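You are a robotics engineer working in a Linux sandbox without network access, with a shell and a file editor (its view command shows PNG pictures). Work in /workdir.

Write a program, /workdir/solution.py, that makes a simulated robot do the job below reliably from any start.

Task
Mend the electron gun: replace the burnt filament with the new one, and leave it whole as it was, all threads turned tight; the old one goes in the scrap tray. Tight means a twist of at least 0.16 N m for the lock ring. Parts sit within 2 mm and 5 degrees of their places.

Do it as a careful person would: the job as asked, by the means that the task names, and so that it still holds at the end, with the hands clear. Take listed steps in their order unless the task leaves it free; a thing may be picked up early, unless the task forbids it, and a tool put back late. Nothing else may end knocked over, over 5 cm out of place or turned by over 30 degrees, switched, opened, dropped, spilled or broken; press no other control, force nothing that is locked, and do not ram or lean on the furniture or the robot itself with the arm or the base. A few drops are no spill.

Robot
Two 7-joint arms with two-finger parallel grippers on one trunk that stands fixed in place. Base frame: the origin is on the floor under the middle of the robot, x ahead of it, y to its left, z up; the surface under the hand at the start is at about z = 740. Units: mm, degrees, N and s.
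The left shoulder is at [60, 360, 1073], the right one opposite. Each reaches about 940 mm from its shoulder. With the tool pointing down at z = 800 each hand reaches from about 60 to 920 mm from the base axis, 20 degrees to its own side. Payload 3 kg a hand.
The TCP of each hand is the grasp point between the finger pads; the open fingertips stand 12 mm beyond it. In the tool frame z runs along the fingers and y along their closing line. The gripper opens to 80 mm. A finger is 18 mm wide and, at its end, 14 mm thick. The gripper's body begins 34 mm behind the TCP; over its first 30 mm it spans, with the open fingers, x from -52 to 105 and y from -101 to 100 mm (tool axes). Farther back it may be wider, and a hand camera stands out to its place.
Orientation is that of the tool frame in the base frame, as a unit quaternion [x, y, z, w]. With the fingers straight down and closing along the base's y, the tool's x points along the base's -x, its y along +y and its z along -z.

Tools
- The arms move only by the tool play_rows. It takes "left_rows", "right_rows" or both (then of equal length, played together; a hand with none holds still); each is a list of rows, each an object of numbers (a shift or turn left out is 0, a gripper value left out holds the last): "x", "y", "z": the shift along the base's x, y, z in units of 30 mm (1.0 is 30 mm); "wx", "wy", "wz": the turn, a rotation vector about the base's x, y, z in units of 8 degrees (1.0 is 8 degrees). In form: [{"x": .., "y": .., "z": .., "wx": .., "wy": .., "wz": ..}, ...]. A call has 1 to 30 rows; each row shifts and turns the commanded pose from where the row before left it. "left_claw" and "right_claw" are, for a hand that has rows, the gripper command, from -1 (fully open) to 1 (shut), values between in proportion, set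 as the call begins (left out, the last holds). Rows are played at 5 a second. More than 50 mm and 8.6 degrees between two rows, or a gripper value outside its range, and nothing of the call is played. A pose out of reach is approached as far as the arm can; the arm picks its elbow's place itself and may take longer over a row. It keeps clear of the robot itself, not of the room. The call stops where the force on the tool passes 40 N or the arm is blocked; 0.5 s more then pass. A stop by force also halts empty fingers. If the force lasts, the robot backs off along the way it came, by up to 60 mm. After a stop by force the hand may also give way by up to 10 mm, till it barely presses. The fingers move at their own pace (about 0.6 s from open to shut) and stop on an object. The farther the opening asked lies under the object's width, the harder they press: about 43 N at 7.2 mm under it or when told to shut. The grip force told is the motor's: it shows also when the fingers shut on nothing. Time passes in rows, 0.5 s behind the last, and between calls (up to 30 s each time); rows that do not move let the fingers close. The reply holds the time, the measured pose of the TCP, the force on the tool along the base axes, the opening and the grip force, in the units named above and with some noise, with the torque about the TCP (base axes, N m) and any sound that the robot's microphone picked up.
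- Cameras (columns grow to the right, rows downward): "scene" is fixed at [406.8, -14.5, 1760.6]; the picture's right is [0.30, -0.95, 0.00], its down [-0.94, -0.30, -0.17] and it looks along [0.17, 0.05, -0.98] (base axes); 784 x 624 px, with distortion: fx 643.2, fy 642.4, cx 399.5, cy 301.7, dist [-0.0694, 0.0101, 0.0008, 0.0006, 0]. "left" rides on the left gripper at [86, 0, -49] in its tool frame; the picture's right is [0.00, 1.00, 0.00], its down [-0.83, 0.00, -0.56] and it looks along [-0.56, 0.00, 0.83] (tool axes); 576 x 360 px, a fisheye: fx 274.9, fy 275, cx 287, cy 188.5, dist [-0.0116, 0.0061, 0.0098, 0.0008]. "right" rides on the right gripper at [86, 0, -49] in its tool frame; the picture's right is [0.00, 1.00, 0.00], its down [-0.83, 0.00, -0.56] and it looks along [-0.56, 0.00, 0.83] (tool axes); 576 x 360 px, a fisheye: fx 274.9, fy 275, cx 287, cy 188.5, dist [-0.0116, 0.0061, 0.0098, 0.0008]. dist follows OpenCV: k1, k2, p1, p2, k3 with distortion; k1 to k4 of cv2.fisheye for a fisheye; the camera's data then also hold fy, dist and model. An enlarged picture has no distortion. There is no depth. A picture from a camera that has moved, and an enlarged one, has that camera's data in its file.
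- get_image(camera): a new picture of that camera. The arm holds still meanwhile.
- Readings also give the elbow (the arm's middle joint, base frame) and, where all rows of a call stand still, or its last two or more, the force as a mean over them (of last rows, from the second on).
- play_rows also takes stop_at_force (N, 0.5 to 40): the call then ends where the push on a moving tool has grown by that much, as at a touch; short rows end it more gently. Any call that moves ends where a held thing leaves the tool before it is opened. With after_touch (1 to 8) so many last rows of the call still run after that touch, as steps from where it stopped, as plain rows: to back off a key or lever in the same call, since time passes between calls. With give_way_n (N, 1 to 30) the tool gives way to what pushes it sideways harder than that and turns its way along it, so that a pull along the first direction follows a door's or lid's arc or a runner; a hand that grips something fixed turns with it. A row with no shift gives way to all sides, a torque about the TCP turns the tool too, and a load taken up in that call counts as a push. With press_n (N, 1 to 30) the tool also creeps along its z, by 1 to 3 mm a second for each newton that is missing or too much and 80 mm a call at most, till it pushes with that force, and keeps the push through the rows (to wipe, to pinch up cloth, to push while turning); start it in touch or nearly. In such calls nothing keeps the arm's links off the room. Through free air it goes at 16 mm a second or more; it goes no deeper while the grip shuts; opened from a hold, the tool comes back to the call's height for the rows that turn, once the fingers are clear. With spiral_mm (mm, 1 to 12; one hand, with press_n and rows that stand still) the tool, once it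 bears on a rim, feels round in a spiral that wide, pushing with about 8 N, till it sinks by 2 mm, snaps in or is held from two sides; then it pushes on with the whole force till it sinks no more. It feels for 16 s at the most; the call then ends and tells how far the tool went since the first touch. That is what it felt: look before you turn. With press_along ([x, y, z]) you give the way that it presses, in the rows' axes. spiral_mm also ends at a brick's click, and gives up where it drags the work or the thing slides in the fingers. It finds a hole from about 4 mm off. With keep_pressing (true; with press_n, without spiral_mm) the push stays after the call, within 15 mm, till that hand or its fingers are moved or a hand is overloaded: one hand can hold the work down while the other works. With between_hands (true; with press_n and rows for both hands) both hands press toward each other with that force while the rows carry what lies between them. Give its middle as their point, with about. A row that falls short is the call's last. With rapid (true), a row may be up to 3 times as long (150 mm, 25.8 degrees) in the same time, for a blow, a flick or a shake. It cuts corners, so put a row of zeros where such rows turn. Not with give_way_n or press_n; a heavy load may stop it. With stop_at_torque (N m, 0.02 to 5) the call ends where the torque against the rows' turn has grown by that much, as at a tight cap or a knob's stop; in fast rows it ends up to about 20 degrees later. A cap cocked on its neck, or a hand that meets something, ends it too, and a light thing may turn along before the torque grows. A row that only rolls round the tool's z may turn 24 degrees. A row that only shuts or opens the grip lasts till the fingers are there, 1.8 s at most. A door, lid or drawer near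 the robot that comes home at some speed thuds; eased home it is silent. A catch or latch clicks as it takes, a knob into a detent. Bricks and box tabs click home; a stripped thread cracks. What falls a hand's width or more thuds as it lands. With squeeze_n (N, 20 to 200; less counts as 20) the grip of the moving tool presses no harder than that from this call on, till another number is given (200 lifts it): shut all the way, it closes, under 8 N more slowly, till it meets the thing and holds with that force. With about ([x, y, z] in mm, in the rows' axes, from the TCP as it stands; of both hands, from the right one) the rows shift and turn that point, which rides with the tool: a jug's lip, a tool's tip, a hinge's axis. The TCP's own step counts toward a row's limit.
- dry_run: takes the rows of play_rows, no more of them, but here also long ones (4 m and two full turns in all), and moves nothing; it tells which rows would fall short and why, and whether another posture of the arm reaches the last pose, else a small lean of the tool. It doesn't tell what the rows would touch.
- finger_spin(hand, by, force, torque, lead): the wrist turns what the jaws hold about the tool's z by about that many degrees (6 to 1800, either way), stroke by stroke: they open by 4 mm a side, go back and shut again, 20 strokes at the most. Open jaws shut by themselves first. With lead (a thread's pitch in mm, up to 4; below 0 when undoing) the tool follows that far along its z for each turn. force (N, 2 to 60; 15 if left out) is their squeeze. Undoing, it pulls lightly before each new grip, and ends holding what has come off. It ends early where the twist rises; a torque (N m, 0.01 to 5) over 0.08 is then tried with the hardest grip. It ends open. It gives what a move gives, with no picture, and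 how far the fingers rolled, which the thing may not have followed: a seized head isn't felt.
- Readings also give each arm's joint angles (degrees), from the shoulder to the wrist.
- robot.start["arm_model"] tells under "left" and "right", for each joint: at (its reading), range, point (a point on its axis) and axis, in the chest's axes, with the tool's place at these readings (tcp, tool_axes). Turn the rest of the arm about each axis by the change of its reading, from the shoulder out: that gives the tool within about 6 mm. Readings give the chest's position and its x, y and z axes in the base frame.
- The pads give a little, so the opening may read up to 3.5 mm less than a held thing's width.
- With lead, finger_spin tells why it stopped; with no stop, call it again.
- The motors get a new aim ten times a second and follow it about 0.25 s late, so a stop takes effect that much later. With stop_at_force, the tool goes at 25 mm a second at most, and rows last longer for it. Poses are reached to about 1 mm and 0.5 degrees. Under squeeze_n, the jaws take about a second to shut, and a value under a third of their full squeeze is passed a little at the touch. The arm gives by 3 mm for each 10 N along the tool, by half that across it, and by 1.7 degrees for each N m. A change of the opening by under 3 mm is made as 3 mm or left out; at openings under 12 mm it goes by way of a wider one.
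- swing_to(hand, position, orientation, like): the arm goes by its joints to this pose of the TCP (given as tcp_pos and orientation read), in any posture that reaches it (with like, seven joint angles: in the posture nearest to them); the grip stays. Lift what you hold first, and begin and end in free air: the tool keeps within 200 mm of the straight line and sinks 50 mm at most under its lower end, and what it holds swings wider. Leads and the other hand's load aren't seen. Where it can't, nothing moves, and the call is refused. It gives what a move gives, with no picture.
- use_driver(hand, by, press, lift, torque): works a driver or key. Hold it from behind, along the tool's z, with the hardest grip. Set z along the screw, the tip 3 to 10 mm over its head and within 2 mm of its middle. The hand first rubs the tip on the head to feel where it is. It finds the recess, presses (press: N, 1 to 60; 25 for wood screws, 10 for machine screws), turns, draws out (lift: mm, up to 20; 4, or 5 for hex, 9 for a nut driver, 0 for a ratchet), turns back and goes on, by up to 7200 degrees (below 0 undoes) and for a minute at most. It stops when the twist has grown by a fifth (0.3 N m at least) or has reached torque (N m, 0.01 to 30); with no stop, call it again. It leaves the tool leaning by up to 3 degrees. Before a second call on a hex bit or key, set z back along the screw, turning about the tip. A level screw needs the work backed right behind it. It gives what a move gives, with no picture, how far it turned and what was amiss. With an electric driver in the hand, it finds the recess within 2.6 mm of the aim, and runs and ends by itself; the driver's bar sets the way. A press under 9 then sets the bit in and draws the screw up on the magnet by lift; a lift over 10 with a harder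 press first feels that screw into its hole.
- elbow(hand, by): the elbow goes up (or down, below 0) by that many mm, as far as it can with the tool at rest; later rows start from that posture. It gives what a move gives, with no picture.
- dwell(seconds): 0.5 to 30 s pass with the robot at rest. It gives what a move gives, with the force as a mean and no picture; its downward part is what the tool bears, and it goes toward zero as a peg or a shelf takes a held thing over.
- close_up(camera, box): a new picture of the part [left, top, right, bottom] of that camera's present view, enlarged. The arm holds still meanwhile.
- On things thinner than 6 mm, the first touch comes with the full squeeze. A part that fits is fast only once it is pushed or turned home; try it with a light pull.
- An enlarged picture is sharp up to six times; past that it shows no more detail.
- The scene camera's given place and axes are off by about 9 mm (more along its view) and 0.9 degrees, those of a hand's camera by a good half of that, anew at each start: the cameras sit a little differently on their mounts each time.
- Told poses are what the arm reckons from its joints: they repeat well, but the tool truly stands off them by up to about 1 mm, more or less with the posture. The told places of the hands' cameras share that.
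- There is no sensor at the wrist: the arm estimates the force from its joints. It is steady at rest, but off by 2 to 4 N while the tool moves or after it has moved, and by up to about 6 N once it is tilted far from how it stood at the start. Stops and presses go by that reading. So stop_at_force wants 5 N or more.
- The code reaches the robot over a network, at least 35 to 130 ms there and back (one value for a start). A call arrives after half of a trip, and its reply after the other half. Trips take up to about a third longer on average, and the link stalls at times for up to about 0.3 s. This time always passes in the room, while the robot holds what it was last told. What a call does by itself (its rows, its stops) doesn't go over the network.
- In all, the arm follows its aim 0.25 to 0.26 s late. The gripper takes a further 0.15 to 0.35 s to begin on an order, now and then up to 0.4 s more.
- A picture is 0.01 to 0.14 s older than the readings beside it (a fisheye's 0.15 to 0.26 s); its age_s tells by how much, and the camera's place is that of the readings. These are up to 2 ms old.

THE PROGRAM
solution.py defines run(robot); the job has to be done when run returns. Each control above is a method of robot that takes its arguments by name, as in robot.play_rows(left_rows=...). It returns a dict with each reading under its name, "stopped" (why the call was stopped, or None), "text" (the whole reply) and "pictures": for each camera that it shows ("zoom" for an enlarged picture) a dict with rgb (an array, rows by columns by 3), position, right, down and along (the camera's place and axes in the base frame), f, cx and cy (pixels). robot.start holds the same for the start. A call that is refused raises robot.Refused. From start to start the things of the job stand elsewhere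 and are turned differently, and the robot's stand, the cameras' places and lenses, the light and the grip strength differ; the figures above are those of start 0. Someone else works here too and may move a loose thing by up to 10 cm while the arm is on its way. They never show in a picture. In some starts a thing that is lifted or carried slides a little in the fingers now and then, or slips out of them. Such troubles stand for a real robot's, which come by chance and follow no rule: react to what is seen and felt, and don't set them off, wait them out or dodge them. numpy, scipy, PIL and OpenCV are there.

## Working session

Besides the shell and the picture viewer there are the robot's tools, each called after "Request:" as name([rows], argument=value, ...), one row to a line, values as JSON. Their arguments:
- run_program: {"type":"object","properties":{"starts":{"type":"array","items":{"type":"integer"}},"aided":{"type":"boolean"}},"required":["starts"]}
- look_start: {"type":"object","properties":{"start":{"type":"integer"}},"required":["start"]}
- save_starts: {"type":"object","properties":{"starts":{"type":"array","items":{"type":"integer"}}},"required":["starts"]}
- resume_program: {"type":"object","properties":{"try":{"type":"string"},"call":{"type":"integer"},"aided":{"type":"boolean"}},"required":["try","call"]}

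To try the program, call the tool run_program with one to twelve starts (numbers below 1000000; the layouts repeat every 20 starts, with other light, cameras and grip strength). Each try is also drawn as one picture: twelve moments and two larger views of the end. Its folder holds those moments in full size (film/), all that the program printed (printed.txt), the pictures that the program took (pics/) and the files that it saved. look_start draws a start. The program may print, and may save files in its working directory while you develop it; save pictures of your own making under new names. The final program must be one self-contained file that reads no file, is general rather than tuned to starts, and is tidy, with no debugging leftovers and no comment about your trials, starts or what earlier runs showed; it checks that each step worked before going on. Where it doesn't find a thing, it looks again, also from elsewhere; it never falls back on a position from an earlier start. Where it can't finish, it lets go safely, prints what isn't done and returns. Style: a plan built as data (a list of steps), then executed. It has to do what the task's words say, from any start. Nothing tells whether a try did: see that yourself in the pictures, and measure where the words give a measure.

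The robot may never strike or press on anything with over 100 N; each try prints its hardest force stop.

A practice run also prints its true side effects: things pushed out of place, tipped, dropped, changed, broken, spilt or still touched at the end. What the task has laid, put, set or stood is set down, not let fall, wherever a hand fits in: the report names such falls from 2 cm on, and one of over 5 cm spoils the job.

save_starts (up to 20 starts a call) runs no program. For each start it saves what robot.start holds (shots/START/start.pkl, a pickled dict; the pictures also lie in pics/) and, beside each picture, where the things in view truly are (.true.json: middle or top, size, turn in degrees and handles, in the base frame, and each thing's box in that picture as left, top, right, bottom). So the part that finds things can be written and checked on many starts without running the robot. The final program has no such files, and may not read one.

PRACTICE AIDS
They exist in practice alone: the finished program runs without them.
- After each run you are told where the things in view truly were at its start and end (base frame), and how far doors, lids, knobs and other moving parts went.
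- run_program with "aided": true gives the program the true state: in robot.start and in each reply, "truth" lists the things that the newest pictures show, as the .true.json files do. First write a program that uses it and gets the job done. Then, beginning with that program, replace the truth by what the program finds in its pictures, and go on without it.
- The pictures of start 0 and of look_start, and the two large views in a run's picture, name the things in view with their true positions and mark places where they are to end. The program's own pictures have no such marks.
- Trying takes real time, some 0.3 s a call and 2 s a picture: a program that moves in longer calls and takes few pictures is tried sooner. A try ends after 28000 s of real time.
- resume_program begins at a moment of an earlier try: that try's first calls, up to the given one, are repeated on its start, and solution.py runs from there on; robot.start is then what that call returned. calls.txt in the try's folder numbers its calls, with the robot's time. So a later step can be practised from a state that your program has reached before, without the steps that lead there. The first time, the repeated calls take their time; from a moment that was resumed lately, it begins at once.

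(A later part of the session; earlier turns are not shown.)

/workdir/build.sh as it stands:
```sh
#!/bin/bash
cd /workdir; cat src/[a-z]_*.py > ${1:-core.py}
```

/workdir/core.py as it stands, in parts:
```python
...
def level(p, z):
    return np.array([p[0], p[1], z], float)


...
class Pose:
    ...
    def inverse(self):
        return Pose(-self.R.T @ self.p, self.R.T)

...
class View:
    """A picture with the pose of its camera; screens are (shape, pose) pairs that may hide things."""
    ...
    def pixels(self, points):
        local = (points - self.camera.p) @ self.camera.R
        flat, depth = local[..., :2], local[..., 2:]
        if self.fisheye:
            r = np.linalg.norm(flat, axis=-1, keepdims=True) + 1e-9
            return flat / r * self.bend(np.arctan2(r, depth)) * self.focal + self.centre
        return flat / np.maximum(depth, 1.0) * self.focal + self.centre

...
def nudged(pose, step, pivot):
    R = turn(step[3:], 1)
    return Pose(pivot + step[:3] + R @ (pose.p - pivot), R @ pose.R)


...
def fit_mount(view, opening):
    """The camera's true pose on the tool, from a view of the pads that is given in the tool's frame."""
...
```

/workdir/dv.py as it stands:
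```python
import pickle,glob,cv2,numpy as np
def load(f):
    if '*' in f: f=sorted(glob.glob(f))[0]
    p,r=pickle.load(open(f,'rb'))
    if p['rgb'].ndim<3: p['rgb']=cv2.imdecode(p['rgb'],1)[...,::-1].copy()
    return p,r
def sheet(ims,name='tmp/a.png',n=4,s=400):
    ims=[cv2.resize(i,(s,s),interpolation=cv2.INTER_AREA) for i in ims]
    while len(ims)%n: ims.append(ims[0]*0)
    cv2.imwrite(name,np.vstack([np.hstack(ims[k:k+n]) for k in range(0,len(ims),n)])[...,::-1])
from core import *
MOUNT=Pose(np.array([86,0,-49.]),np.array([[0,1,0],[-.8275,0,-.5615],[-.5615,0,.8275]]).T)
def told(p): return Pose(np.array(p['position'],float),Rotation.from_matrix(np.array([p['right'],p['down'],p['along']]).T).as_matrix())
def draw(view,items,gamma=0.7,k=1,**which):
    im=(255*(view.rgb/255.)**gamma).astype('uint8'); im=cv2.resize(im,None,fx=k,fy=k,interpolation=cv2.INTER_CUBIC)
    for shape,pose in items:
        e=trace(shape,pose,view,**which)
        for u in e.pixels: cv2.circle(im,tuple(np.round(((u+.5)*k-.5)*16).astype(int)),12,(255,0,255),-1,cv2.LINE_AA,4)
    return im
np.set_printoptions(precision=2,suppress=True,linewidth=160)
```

View /workdir/tmp/a.png

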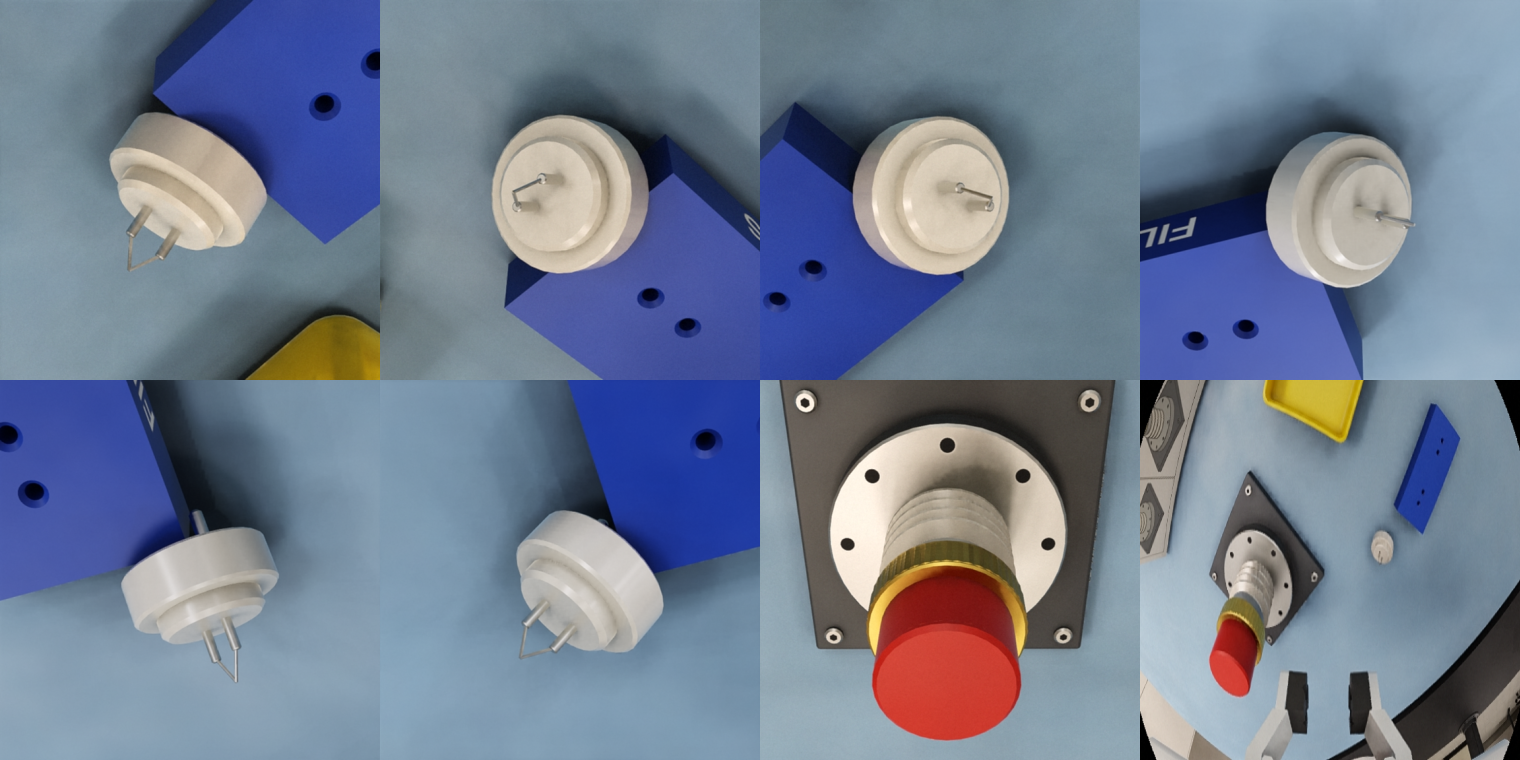

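```bash
cd /workdir
cat > t3.py <<'EOF'
from dv import *
from scipy.optimize import least_squares
import sys
def blobs(v):
    g=cv2.GaussianBlur(v.rgb.astype(np.float32).mean(2),(0,0),.7); bg=cv2.morphologyEx(g,cv2.MORPH_CLOSE,cv2.getStructuringElement(2,(45,45)))
    n,l,s,c=cv2.connectedComponentsWithStats((g<.55*bg).astype('uint8')); out=[]
    for i in range(1,n):
        if 60<s[i,4]<1200 and s[i,4]>.7*s[i,2]*s[i,3]: out.append(c[i])
    return np.array(out)
holes=lambda r,z:np.array([[r*np.cos(a),r*np.sin(a),z] for a in np.arange(8)*np.pi/4])
D=[]
for st in (40,47,55,48,46):
  for h in ('left','right'):
    p,r=load(f'runs/011_start{st}/*{h}fing24.pkl'); M=fit_mount(View(p,MOUNT),r[h+'_gripper_width']).pose
    obs=[]
    for f in sorted(glob.glob(f'runs/011_start{st}/*{h}gun?.pkl')):
        p,r=load(f); G=level([t for t in r['truth'] if t['name']=='dust cover'][0]['centre'],0)
        T=told(p)@MOUNT.inverse(); v=View(p,T@M); b=blobs(v); u=v.pixels(G+holes(38,760))
        d=np.linalg.norm(u[:,None]-b[None],axis=2); ok=d.min(1)<16
        if ok.sum()>=4: obs.append((p,T,np.where(ok)[0],b[d.argmin(1)[ok]]))
    D.append((st,h,M,G,obs))
def res1(x,d,r,z,free):
    st,h,M,G,obs=d; Mx=nudged(M,x[:6],np.zeros(3)); out=[]
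    for k,(p,T,i,b) in enumerate(obs):
        e=x[9+3*k:12+3*k]
        v=View(p,T@Mx); out.append((v.pixels(G+x[6:9]+e+holes(r,z)[i])-b).ravel()/.2); out.append(e/.2)
    return np.concatenate(out+[x[6:9]/.6])
for r,z in [(38,760),(38,762),(38,758),(37.5,760),(38.5,760)]:
    S=[least_squares(res1,np.zeros(9+3*len(d[4])),args=(d,r,z,1),loss='soft_l1') for d in D]
    print(r,z,round(sum(s.cost for s in S)),np.mean([s.x[:9] for s in S],0))
    if (r,z)==(38,760): keep=S
for d,s in zip(D,keep): print(d[0],d[1],len(d[4]),s.x[:9],'view err',s.x[9:].reshape(-1,3).std(0),round(s.cost))
pickle.dump({(d[0],d[1]):(lambda m:(m.p,m.R))(nudged(d[2],s.x[:6],np.zeros(3))) for d,s in zip(D,keep)},open('tmp/mounts.pkl','wb'))
EOF
time python3 t3.py
```

```text
38 760 1034 [-8.48  0.15 21.83 -0.11 -0.35 -0.06  1.07  0.73  1.22]
38 762 1027 [-8.72  0.28 20.46 -0.11 -0.34 -0.06  1.02  0.83  0.59]
38 758 1043 [-8.26  0.04 23.07 -0.11 -0.35 -0.06  1.13  0.64  1.99]
37.5 760 1172 [-9.66  0.21 24.38 -0.12 -0.33 -0.06  1.2   0.8   1.2 ]
38.5 760 896 [-7.29  0.09 19.29 -0.1  -0.36 -0.06  0.93  0.66  1.25]
40 left 3 [-7.29 -1.26 22.02 -0.93 -0.33  0.12  2.44  1.15 -0.39] view err [1.74 0.49 0.13] 49
40 right 5 [-7.87  1.76 23.61 -0.08 -0.35 -0.19  1.43  0.27  0.1 ] view err [3.12 1.65 2.77] 134
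47 left 5 [-8.18  0.37 23.    0.04 -0.26 -0.06  1.35  0.93  0.03] view err [1.61 1.3  0.89] 88
47 right 1 [-7.48 -3.05 21.76  0.07 -0.48  0.    0.   -0.    0.  ] view err [0. 0. 0.] 0
55 left 6 [-9.23 -0.11 23.75 -0.11 -0.42 -0.12  1.25 -0.5   0.97] view err [2.73 2.45 2.61] 162
55 right 8 [-9.44 -0.16 17.67 -0.04 -0.18 -0.03 -0.19 -0.26  4.81] view err [1.99 2.33 2.27] 208
48 left 2 [-10.35   3.22  22.62  -0.     0.07   0.36  -0.19   3.71  -0.19] view err [0.24 0.01 0.36] 19
48 right 5 [-7.22  0.84 17.45 -0.11 -0.53 -0.31  0.64  0.92  4.71] view err [2.77 2.35 3.05] 132
46 left 4 [-7.67  0.25 25.12  0.03 -0.61 -0.2   1.64  0.66 -0.8 ] view err [1.59 0.73 0.95] 52
46 right 6 [-10.03  -0.35  21.34   0.08  -0.4   -0.16   2.27   0.43   2.98] view err [2.54 2.66 2.64] 190
real	0m23.611s
user	0m24.729s
sys	0m0.248s
```

```bash
cd /workdir && ls && cat src/a_geom.py src/b_shape.py
```

```text
build.sh
core.py
dv.py
ex1.py
ex2.py
ex3.py
ex4.py
ex5.py
ex6.py
ex7.py
ex8.py
lib0.py
lib1.py
pics
runs
shots
solution.py
src
start0
t1.py
t2.py
t3.py
tmp
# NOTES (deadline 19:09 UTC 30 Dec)
All 20 layouts were shown via save_starts (shots/N) -> no new layout left; use other start numbers & say so.
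Stack (table T=740): head top 824 dia44, 2 countersunk holes (11 apart, along base y, gun yaw always -90).
filament: pins 817-824, disc d28 824-833, boss d20 -837, posts -843, wire -847. spacer OD32 833-842. cup d38 flange44 824-855.
lock ring d54 815-831 (off after ~1350deg, finger_spin lead -1.5). cover d45 831-860. nothing was tight (no pull force) in start 0.
new filament on table: tilt0 (on pins) mostly; 43deg in layouts 7,15; 144deg in 0,10. gun x570-720,y0-200. right arm max reach 807 from shoulder.
picture replies carry no readings. joint7 range [-209,119]; right: +tool z turn = +j7; left mirrored.
stop_at_force w/ 20mm row onto table w/ fingertips -> 40N. use short rows.
lib0.py = exploration helpers. runs/007_start0 call 104 = gun fully stripped (right hand), 006 call 62 = cup off.
"""Mends the electron gun: strips it, exchanges the filament and builds it up again.

Units are mm, degrees, N and s. Whatever is gripped is first found in pictures of the hand cameras,
by laying its drawing over the edges seen; the cameras are calibrated on their own finger pads.
"""
from dataclasses import dataclass, field

import cv2
import numpy as np
from scipy import ndimage
from scipy.spatial.transform import Rotation

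X, Y, Z = np.eye(3)
HANDS = ("right", "left")


class Trouble(Exception):
    """An attempt went wrong, and another one may do better."""


class GiveUp(Exception):
    """The job cannot be finished."""


# ---------------------------------------------------------------- geometry

def unit(v):
    return v / (np.linalg.norm(v, axis=-1, keepdims=True) + 1e-12)


def turn(axis, degrees):
    return Rotation.from_rotvec(np.radians(degrees) * np.asarray(axis, float)).as_matrix()


def rotvec(R):
    return Rotation.from_matrix(R).as_rotvec(degrees=True)


def angle(a, b):
    return np.degrees(np.arctan2(np.linalg.norm(np.cross(a, b)), np.dot(a, b)))


def swing(a, b):
    """The least rotation that takes direction a to direction b."""
    axis = np.cross(a, b)
    if np.linalg.norm(axis) < 1e-9:
        axis = np.cross(a, X if abs(a[0]) < 0.9 else Y)
    return turn(unit(axis), angle(a, b))


def heading(v):
    return np.degrees(np.arctan2(v[1], v[0]))


def wrap(degrees, period=360.0):
    return (degrees + period / 2) % period - period / 2


def downward(yaw, lean=0.0):
    """Tool axes with the fingers down; a lean above 0 lowers the camera's side."""
    return turn(Z, yaw) @ turn(Y, 180 - lean)


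def level(p, z):
    return np.array([p[0], p[1], z], float)


@dataclass
class Pose:
    p: np.ndarray
    R: np.ndarray = field(default_factory=lambda: np.eye(3))

    def __matmul__(self, other):
        return Pose(self.p + self.R @ other.p, self.R @ other.R)

    def __call__(self, points):
        return np.asarray(points) @ self.R.T + self.p

    def inverse(self):
        return Pose(-self.R.T @ self.p, self.R.T)

    def shifted(self, by):
        return Pose(self.p + by, self.R)

    @property
    def axis(self):
        return self.R[:, 2]

    @property
    def tilt(self):
        return angle(self.axis, Z)


# ---------------------------------------------------------------- drawings

class Turned:
    """A turned part. Its outline is a counterclockwise list of (radius, height) corners; rods are
    (x, radius, from height, to height) and bores (x, radius, height), both along its axis."""

    CELL = 0.1

    def __init__(self, outline, rods=(), bores=()):
        self.outline = np.array(outline, float)
        self.rods, self.bores = rods, bores
        self.radius, self.top = self.outline.max(0)
        self.bottom = self.outline[:, 1].min()
        self.middle = np.array([0, 0, (self.top + self.bottom) / 2])
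        self.size = np.hypot(self.radius, (self.top - self.bottom) / 2)
        corners = np.round((self.outline - [0, self.bottom]) / self.CELL).astype(np.int32) + 5
        solid = cv2.fillPoly(np.zeros(corners.max(0)[::-1] + 6, np.uint8), [corners], 1)
        solid[:, :5] = solid[:, 5:6]
        self.solid = cv2.erode(solid, np.ones((3, 3), np.uint8)) > 0

    def inside(self, points):
        r = np.hypot(points[..., 0], points[..., 1]) / self.CELL + 5.5
        z = (points[..., 2] - self.bottom) / self.CELL + 5.5
        rows, columns = self.solid.shape
        return self.solid[np.clip(z, 0, rows - 1).astype(int), np.minimum(r, columns - 1).astype(int)]

    def hides(self, points, eye):
        steps = np.r_[0.3:2:0.3, 2:2 * self.size:1.0]
        return self.inside(points[:, None] + unit(eye - points)[:, None] * steps[:, None]).any(1)

    def hull(self):
        """Points on the outside of the part."""
        rim = ring_points(24)
        points = [rim * r + Z * z for r, z in self.outline]
        points += [rim[::6] * r + [x, 0, z] for x, r, *ends in self.rods for z in ends]
        return np.concatenate(points)

    def body_edges(self, eye, pitch):
        """Points, tangents and weights of the corners and limbs that face an eye."""
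        found = []
        sides = unit(np.roll(self.outline, -1, 0) - self.outline)
        normals = np.c_[sides[:, 1], -sides[:, 0]]
        for i, (r, z) in enumerate(self.outline):
            if r > 0:
                out = ring_points(max(8, int(2 * np.pi * r / pitch)))
                points = out * r + Z * z
                sight = unit(eye - points)
                flat = np.c_[(sight * out).sum(1), sight[:, 2]]
                before, after = flat @ normals[i - 1], flat @ normals[i]
                outline = before * after < 0
                weight = np.where(outline, 1.0, 0.5)
                seen = np.maximum(before, after) > 0
                found.append((points[seen], np.cross(Z, out)[seen], weight[seen]))
            r2, z2 = self.outline[(i + 1) % len(self.outline)]
            if z2 - z > 2 and r > 0 and r2 == r:
                found += limbs(0, r, z, z2, eye, pitch)
        return found

    def detail_edges(self, eye, pitch):
        """The same for the rods and bores, which show how the part is turned."""
        found = []
        for x, r, low, high in self.rods:
            found += limbs(x, r, low, high, eye, pitch / 2)
        for x, r, z in self.bores:
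            out = ring_points(max(8, int(4 * np.pi * r / pitch)))
            found.append((out * r + [x, 0, z], np.cross(Z, out), np.ones(len(out))))
        return found

    def edges(self, eye, pitch, body=True, details=False):
        found = (self.body_edges(eye, pitch) if body else []) + (self.detail_edges(eye, pitch) if details else [])
        if not found:
            return np.zeros((0, 3)), np.zeros((0, 3)), np.zeros(0)
        points, tangents, weights = map(np.concatenate, zip(*found))
        seen = ~self.hides(points, eye)
        return points[seen], tangents[seen], weights[seen]


def ring_points(count):
    a = (np.arange(count) + 0.5) * 2 * np.pi / count
    return np.c_[np.cos(a), np.sin(a), 0 * a]


def line_points(a, b, pitch):
    a, b = np.array(a, float), np.array(b, float)
    count = max(2, int(np.linalg.norm(b - a) / pitch))
    points = a + np.outer((np.arange(count) + 0.5) / count, b - a)
    return points, np.tile(unit(b - a), (count, 1)), np.ones(count)


def limbs(x, radius, low, high, eye, pitch):
    """The two lines along which an upright cylinder ends, as an eye sees it."""
    toward = level(eye - X * x, 0)
    distance = np.linalg.norm(toward)
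    if distance < 1.5 * radius:
        return []
    spread = np.degrees(np.arccos(radius / distance))
    feet = [X * x + turn(Z, side * spread) @ toward * radius / distance for side in (-1, 1)]
    return [line_points(foot + Z * low, foot + Z * high, pitch) for foot in feet]


class Pads:
    """The finger pads at some opening, in the tool's frame."""

    FRONT, BACK, TOP, THICK = 8.4, -8.4, -5.0, 9.4
    TIP = (6.0, 12.0)
    middle = np.zeros(3)

    def __init__(self, opening):
        self.half = opening / 2

    def edges(self, eye, pitch, **_):
        lines = []
        for side in (-1, 1):
            inner, outer = side * self.half, side * (self.half + self.THICK)
            for x, z in (self.TIP, (self.FRONT, self.TOP), (self.BACK, self.TOP)):
                lines.append(line_points([x, inner + side, z], [x, inner + 7 * side, z], pitch))
            lines.append(line_points([self.FRONT, outer, self.TOP + 1], [self.FRONT, outer, self.TOP + 13], pitch))
        return tuple(map(np.concatenate, zip(*lines)))

    def hides(self, points, eye):
        trace = points[:, None] + unit(eye - points)[:, None] * np.arange(0, 40, 0.8)[:, None]
        x, y, z = np.abs(trace[..., 0]), np.abs(trace[..., 1]) - self.half, trace[..., 2]
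        pad = (y > -0.4) & (y < 15) & (z < self.TIP[1] + 0.5) & (z > self.TOP - 0.5)
        shank = (y > 7) & (y < 35) & (z < self.TOP)
        return ((x < self.FRONT + 0.6) & (pad | shank)).any(1)
```

```bash
cd /workdir && cat src/c_fit.py src/d_parts.py build.sh dv.py
```

```text
# ---------------------------------------------------------------- pictures

class View:
    """A picture with the pose of its camera; screens are (shape, pose) pairs that may hide things."""

    def __init__(self, picture, camera, screens=()):
        self.picture, self.camera, self.screens = picture, camera, list(screens)
        self.rgb = np.ascontiguousarray(picture["rgb"])
        self.focal = np.array([picture["f"], picture.get("fy", picture["f"])])
        self.centre = np.array([picture["cx"], picture["cy"]]) + PIXEL_SHIFT
        self.fisheye = picture.get("model") == "fisheye"
        self.cache = {}

    def within(self, frame):
        """The same picture with everything given in another frame."""
        into = frame.inverse()
        view = View(self.picture, into @ self.camera, [(shape, into @ pose) for shape, pose in self.screens])
        view.cache = self.cache
        return view

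    def bend(self, a):
        k = self.picture["dist"]
        return a * (1 + a**2 * (k[0] + a**2 * (k[1] + a**2 * (k[2] + a**2 * k[3]))))

    def pixels(self, points):
        local = (points - self.camera.p) @ self.camera.R
        flat, depth = local[..., :2], local[..., 2:]
        if self.fisheye:
            r = np.linalg.norm(flat, axis=-1, keepdims=True) + 1e-9
            return flat / r * self.bend(np.arctan2(r, depth)) * self.focal + self.centre
        return flat / np.maximum(depth, 1.0) * self.focal + self.centre

    def rays(self, pixels):
        flat = (np.asarray(pixels, float) - self.centre) / self.focal
        r = np.linalg.norm(flat, axis=-1, keepdims=True) + 1e-9
        if self.fisheye:
            table = np.linspace(0, 1.5, 600)
            a = np.interp(r, self.bend(table), table)
        else:
            a = np.arctan(r)
        return np.concatenate([flat / r * np.sin(a), np.cos(a)], -1) @ self.camera.R.T

    def on_level(self, pixels, z):
        """Where the rays of some pixels meet a level plane."""
        rays = self.rays(pixels)
        return self.camera.p + rays * (z - self.camera.p[2]) / np.minimum(rays[..., 2:], -1e-3)

    def framed(self, pixels, margin=3):
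        return ((pixels >= margin) & (pixels < np.array(self.rgb.shape[1::-1]) - 1 - margin)).all(-1)

    def scale(self, point):
        """Pixels per mm at a point."""
        side = unit(np.cross(point - self.camera.p, self.camera.R[:, 1]))
        return np.linalg.norm(self.pixels(point + side) - self.pixels(point))

    def screened(self, points):
        hidden = np.zeros(len(points), bool)
        for shape, pose in self.screens:
            into = pose.inverse()
            hidden |= shape.hides(into(points), into(self.camera.p))
        return hidden

    def slopes(self):
        """The colour's slopes along columns and rows, in units of the picture's grain."""
        if "slopes" not in self.cache:
            smooth = cv2.GaussianBlur(np.sqrt(self.rgb.astype(np.float32) + 10), (0, 0), 1.2)
            dx, dy = cv2.Sobel(smooth, -1, 1, 0), cv2.Sobel(smooth, -1, 0, 1)
            grain = max(np.percentile(np.sqrt((dx**2 + dy**2).sum(2)), 30), 0.05)
            self.cache["slopes"] = dx / grain, dy / grain
        return self.cache["slopes"]

    def across(self, pixels, normals, reach):
        """Offsets along the normals, and how clearly an edge runs across each normal there (0 to 1)."""
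        offsets = np.arange(-reach - 1, reach + 2)
        grid = (pixels[:, None] + normals[:, None] * offsets[:, None]).astype(np.float32)
        dx, dy = (cv2.remap(slope, grid, None, cv2.INTER_LINEAR) for slope in self.slopes())
        nx, ny = normals[:, 0, None, None], normals[:, 1, None, None]
        slope = np.linalg.norm(dx * nx + dy * ny, axis=2)
        skew = np.linalg.norm(dx * ny - dy * nx, axis=2)
        left, here, right = slope[:, :-2], slope[:, 1:-1], slope[:, 2:]
        peak = (here >= left) & (here > right)
        finer = np.where(peak, 0.5 * (right - left) / np.maximum(2 * here - left - right, 1e-6), 0)
        return offsets[1:-1] + finer, peak * clarity(here - 2 * skew[:, 1:-1])


PIXEL_SHIFT = 0.0


def clarity(slope):
    slope = np.maximum(slope - 1.5, 0)
    return slope / (slope + 4)


@dataclass
class Trace:
    """The visible edge points of a shape in one view."""
    points: np.ndarray
    pixels: np.ndarray
    normals: np.ndarray
    weights: np.ndarray


def trace(shape, pose, view, pitch=0.7, **which):
    points, tangents, weights = shape.edges(pose.inverse()(view.camera.p), pitch, **which)
    points, tangents = pose(points), tangents @ pose.R.T
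    pixels = view.pixels(points)
    along = view.pixels(points + 0.01 * tangents) - pixels
    length = np.linalg.norm(along, axis=1) / (0.01 * view.scale(pose(shape.middle)))
    seen = view.framed(pixels) & ~view.screened(points)
    normals = unit(along)[:, ::-1] * [1, -1]
    return Trace(points[seen], pixels[seen], normals[seen], (weights * pitch * np.minimum(length, 1))[seen])


def motion_rates(view, edge, pivot):
    """Pixels along each normal per mm of shift and per degree of turn about a pivot."""
    by_shift = np.stack([((view.pixels(edge.points + 0.01 * e) - edge.pixels) * edge.normals).sum(1)
                         for e in (X, Y, Z)], 1) / 0.01
    return np.c_[by_shift, np.radians(np.cross(edge.points - pivot, by_shift))]


def nudged(pose, step, pivot):
    R = turn(step[3:], 1)
    return Pose(pivot + step[:3] + R @ (pose.p - pivot), R @ pose.R)


def refine(shape, pose, views, doubt, widths=(0.6, 0.4, 0.25, 0.15, 0.12), **which):
    """Pulls a shape onto the edges near it. doubt is how far it may be off (3 mm, 3 degrees)."""
    total, stiffness = np.zeros(6), np.diag(1 / np.square(doubt))
    for width in widths:
        pivot = pose(shape.middle)
        terms = []
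        for view in views:
            edge = trace(shape, pose, view, **which)
            if len(edge.points):
                scale = view.scale(pivot)
                sigma = max(width, 0.7 / scale)
                offsets, clear = view.across(edge.pixels, edge.normals, int(4 * sigma * scale) + 1)
                terms.append((motion_rates(view, edge, pivot) / scale, offsets / scale, clear, edge.weights, sigma))
        step = np.zeros(6)
        for _ in range(6):
            normal, right = stiffness.copy(), -stiffness @ total
            for rates, offsets, clear, weights, sigma in terms:
                near = clear**2 * np.exp(-0.5 * ((offsets - (rates @ step)[:, None]) / sigma) ** 2)
                share = near / (near.sum(1, keepdims=True) + 0.05) * (weights / 0.3**2)[:, None]
                normal += rates.T @ (rates * share.sum(1)[:, None])
                right += rates.T @ (share * offsets).sum(1)
            step = np.linalg.solve(normal, right)
        pose, total = nudged(pose, step, pivot), total + step
    return pose


def support(shape, pose, views, width=0.15, **which):
    """The length of a shape's edges that the pictures show, and the length that they should."""
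    shown = due = 0.0
    for view in views:
        edge = trace(shape, pose, view, **which)
        if len(edge.points):
            sigma = max(width * view.scale(pose(shape.middle)), 0.8)
            offsets, clear = view.across(edge.pixels, edge.normals, int(3 * sigma) + 1)
            shown += edge.weights @ (clear * np.exp(-0.5 * (offsets / sigma) ** 2)).max(1)
            due += edge.weights.sum()
    return shown, due


def edge_maps(view, cell):
    """For eight directions, how clearly an edge runs across it, in cells of so many pixels."""
    if cell not in view.cache:
        dx, dy = view.slopes()
        xx, xy, yy = (dx * dx).sum(2), (dx * dy).sum(2), (dy * dy).sum(2)
        maps = []
        for a in np.arange(8) * np.pi / 8:
            c, s = float(np.cos(a)), float(np.sin(a))
            along = np.maximum(xx * c * c + 2 * xy * c * s + yy * s * s, 0)
            clear = clarity(np.sqrt(along) - 2 * np.sqrt(np.maximum(xx + yy - along, 0)))
            clear = cv2.dilate(clear, np.ones((2 * cell + 1,) * 2, np.uint8))[::cell, ::cell]
            maps.append(cv2.GaussianBlur(clear, (0, 0), 0.8))
        view.cache[cell] = np.array(maps)
    return view.cache[cell]


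def grid(x, y, z, step):
    """Shifts up to x, y and z either way."""
    ticks = [np.arange(-int(r / step), int(r / step) + 1) * step for r in (x, y, z)]
    return np.stack(np.meshgrid(*ticks), -1).reshape(-1, 3)


def sweep(shape, poses, views, shifts, cell_mm=0.45):
    """Each pose at its best shift, the best pose first."""
    centre = np.mean([pose(shape.middle) for pose in poses], 0)
    tables = []
    for view in views:
        cell = max(1, round(cell_mm * view.scale(centre)))
        moves = np.round((view.pixels(centre + shifts) - view.pixels(centre)) / cell).astype(int)
        reach = np.abs(moves).max()
        maps = np.pad(edge_maps(view, cell), ((0, 0), (reach, reach + 1), (reach, reach + 1)))
        windows = np.lib.stride_tricks.sliding_window_view(maps, (2 * reach + 1,) * 2, axis=(1, 2))
        tables.append((view, cell, moves + reach, windows))
    found = []
    for pose in poses:
        score = np.zeros(len(shifts))
        for view, cell, moves, windows in tables:
            edge = trace(shape, pose, view, pitch=1.5)
            u, v = np.round(edge.pixels / cell).astype(int).T
            direction = np.round(np.arctan2(edge.normals[:, 1], edge.normals[:, 0]) * 8 / np.pi).astype(int) % 8
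            sums = np.tensordot(edge.weights.astype(np.float32), windows[direction, v, u], 1)
            score += sums[moves[:, 1], moves[:, 0]] - 0.35 * edge.weights.sum()
        found.append((score.max(), pose.shifted(shifts[score.argmax()])))
    return [pose for _, pose in sorted(found, key=lambda item: -item[0])]


@dataclass
class Fit:
    pose: Pose
    shown: float
    due: float

    @property
    def share(self):
        return self.shown / (self.due + 5)

    @property
    def merit(self):
        return self.shown - 0.25 * self.due


def best_fit(shape, poses, views, doubt, **which):
    """The best of some rough poses, after each was refined."""
    refined = [refine(shape, pose, views, doubt, **which) for pose in poses]
    return max((Fit(pose, *support(shape, pose, views, **which)) for pose in refined), key=lambda fit: fit.merit)


def fit_spin(shape, pose, views):
    """Turns a pose about its own axis until its rods or bores lie on the pictures' edges."""
    def score(spin, width):
        shown, due = support(shape, pose @ Pose(np.zeros(3), turn(Z, spin)), views, width, body=False, details=True)
        return shown - 0.15 * due

    spin = max(np.arange(0, 180, 4.0), key=lambda a: score(a, 0.25))
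    spin = max(spin + np.arange(-4, 4.1, 1.0), key=lambda a: score(a, 0.15))
    pose = pose @ Pose(np.zeros(3), turn(Z, spin))
    return Fit(pose, *support(shape, pose, views, body=False, details=True))


def fit_mount(view, opening):
    """The camera's true pose on the tool, from a view of the pads that is given in the tool's frame."""
    pads = Pads(opening)
    sight = unit(-view.camera.p)
    plane = grid(20, 20, 0, 0.6) @ swing(Z, sight).T
    rough = sweep(pads, [Pose(sight * depth) for depth in np.arange(-20, 20.1, 1.5)], [view], plane)
    fit = best_fit(pads, rough[:5], [view], [3, 3, 3, 0.5, 0.5, 0.5])
    return Fit(fit.pose.inverse() @ view.camera, fit.shown, fit.due)


# ---------------------------------------------------------------- the parts

COVER = Turned([(20, 0), (22.5, 0), (22.5, 27.5), (21, 29), (0, 29), (0, 26.5), (20, 26.5)])
RING = Turned([(22.5, 0), (26, 0), (27, 1), (27, 15), (26, 16), (19.75, 16), (19.75, 12), (22.5, 12)])
CUP = Turned([(17, 0), (22, 0), (22, 3), (19, 3), (19, 26.2), (18.2, 27), (1, 31), (1, 29), (17, 25)])
SPACER = Turned([(11.3, 0), (15.2, 0), (16, .8), (16, 8.2), (15.2, 9), (11.3, 9), (10.5, 8.2), (10.5, .8)])
FILAMENT = Turned([(0, 0), (13.5, 0), (14, .5), (14, 8.2), (13.2, 9), (10, 9), (10, 12), (9, 13), (0, 13)],
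                  rods=[(-5.5, 1.2, -7, 0), (5.5, 1.2, -7, 0), (-3.5, .9, 13, 19), (3.5, .9, 13, 19)])
HEAD = Turned([(0, -10), (22, -10), (22, -.6), (21.4, 0), (0, 0)], bores=[(-5.5, 2.6, 0), (5.5, 2.6, 0)])

#!/bin/bash
cd /workdir; cat src/[a-z]_*.py > ${1:-core.py}
import pickle,glob,cv2,numpy as np
def load(f):
    if '*' in f: f=sorted(glob.glob(f))[0]
    p,r=pickle.load(open(f,'rb'))
    if p['rgb'].ndim<3: p['rgb']=cv2.imdecode(p['rgb'],1)[...,::-1].copy()
    return p,r
def sheet(ims,name='tmp/a.png',n=4,s=400):
    ims=[cv2.resize(i,(s,s),interpolation=cv2.INTER_AREA) for i in ims]
    while len(ims)%n: ims.append(ims[0]*0)
    cv2.imwrite(name,np.vstack([np.hstack(ims[k:k+n]) for k in range(0,len(ims),n)])[...,::-1])
from core import *
MOUNT=Pose(np.array([86,0,-49.]),np.array([[0,1,0],[-.8275,0,-.5615],[-.5615,0,.8275]]).T)
def told(p): return Pose(np.array(p['position'],float),Rotation.from_matrix(np.array([p['right'],p['down'],p['along']]).T).as_matrix())
def draw(view,items,gamma=0.7,k=1,**which):
    im=(255*(view.rgb/255.)**gamma).astype('uint8'); im=cv2.resize(im,None,fx=k,fy=k,interpolation=cv2.INTER_CUBIC)
    for shape,pose in items:
        e=trace(shape,pose,view,**which)
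        for u in e.pixels: cv2.circle(im,tuple(np.round(((u+.5)*k-.5)*16).astype(int)),12,(255,0,255),-1,cv2.LINE_AA,4)
    return im
np.set_printoptions(precision=2,suppress=True,linewidth=160)
```

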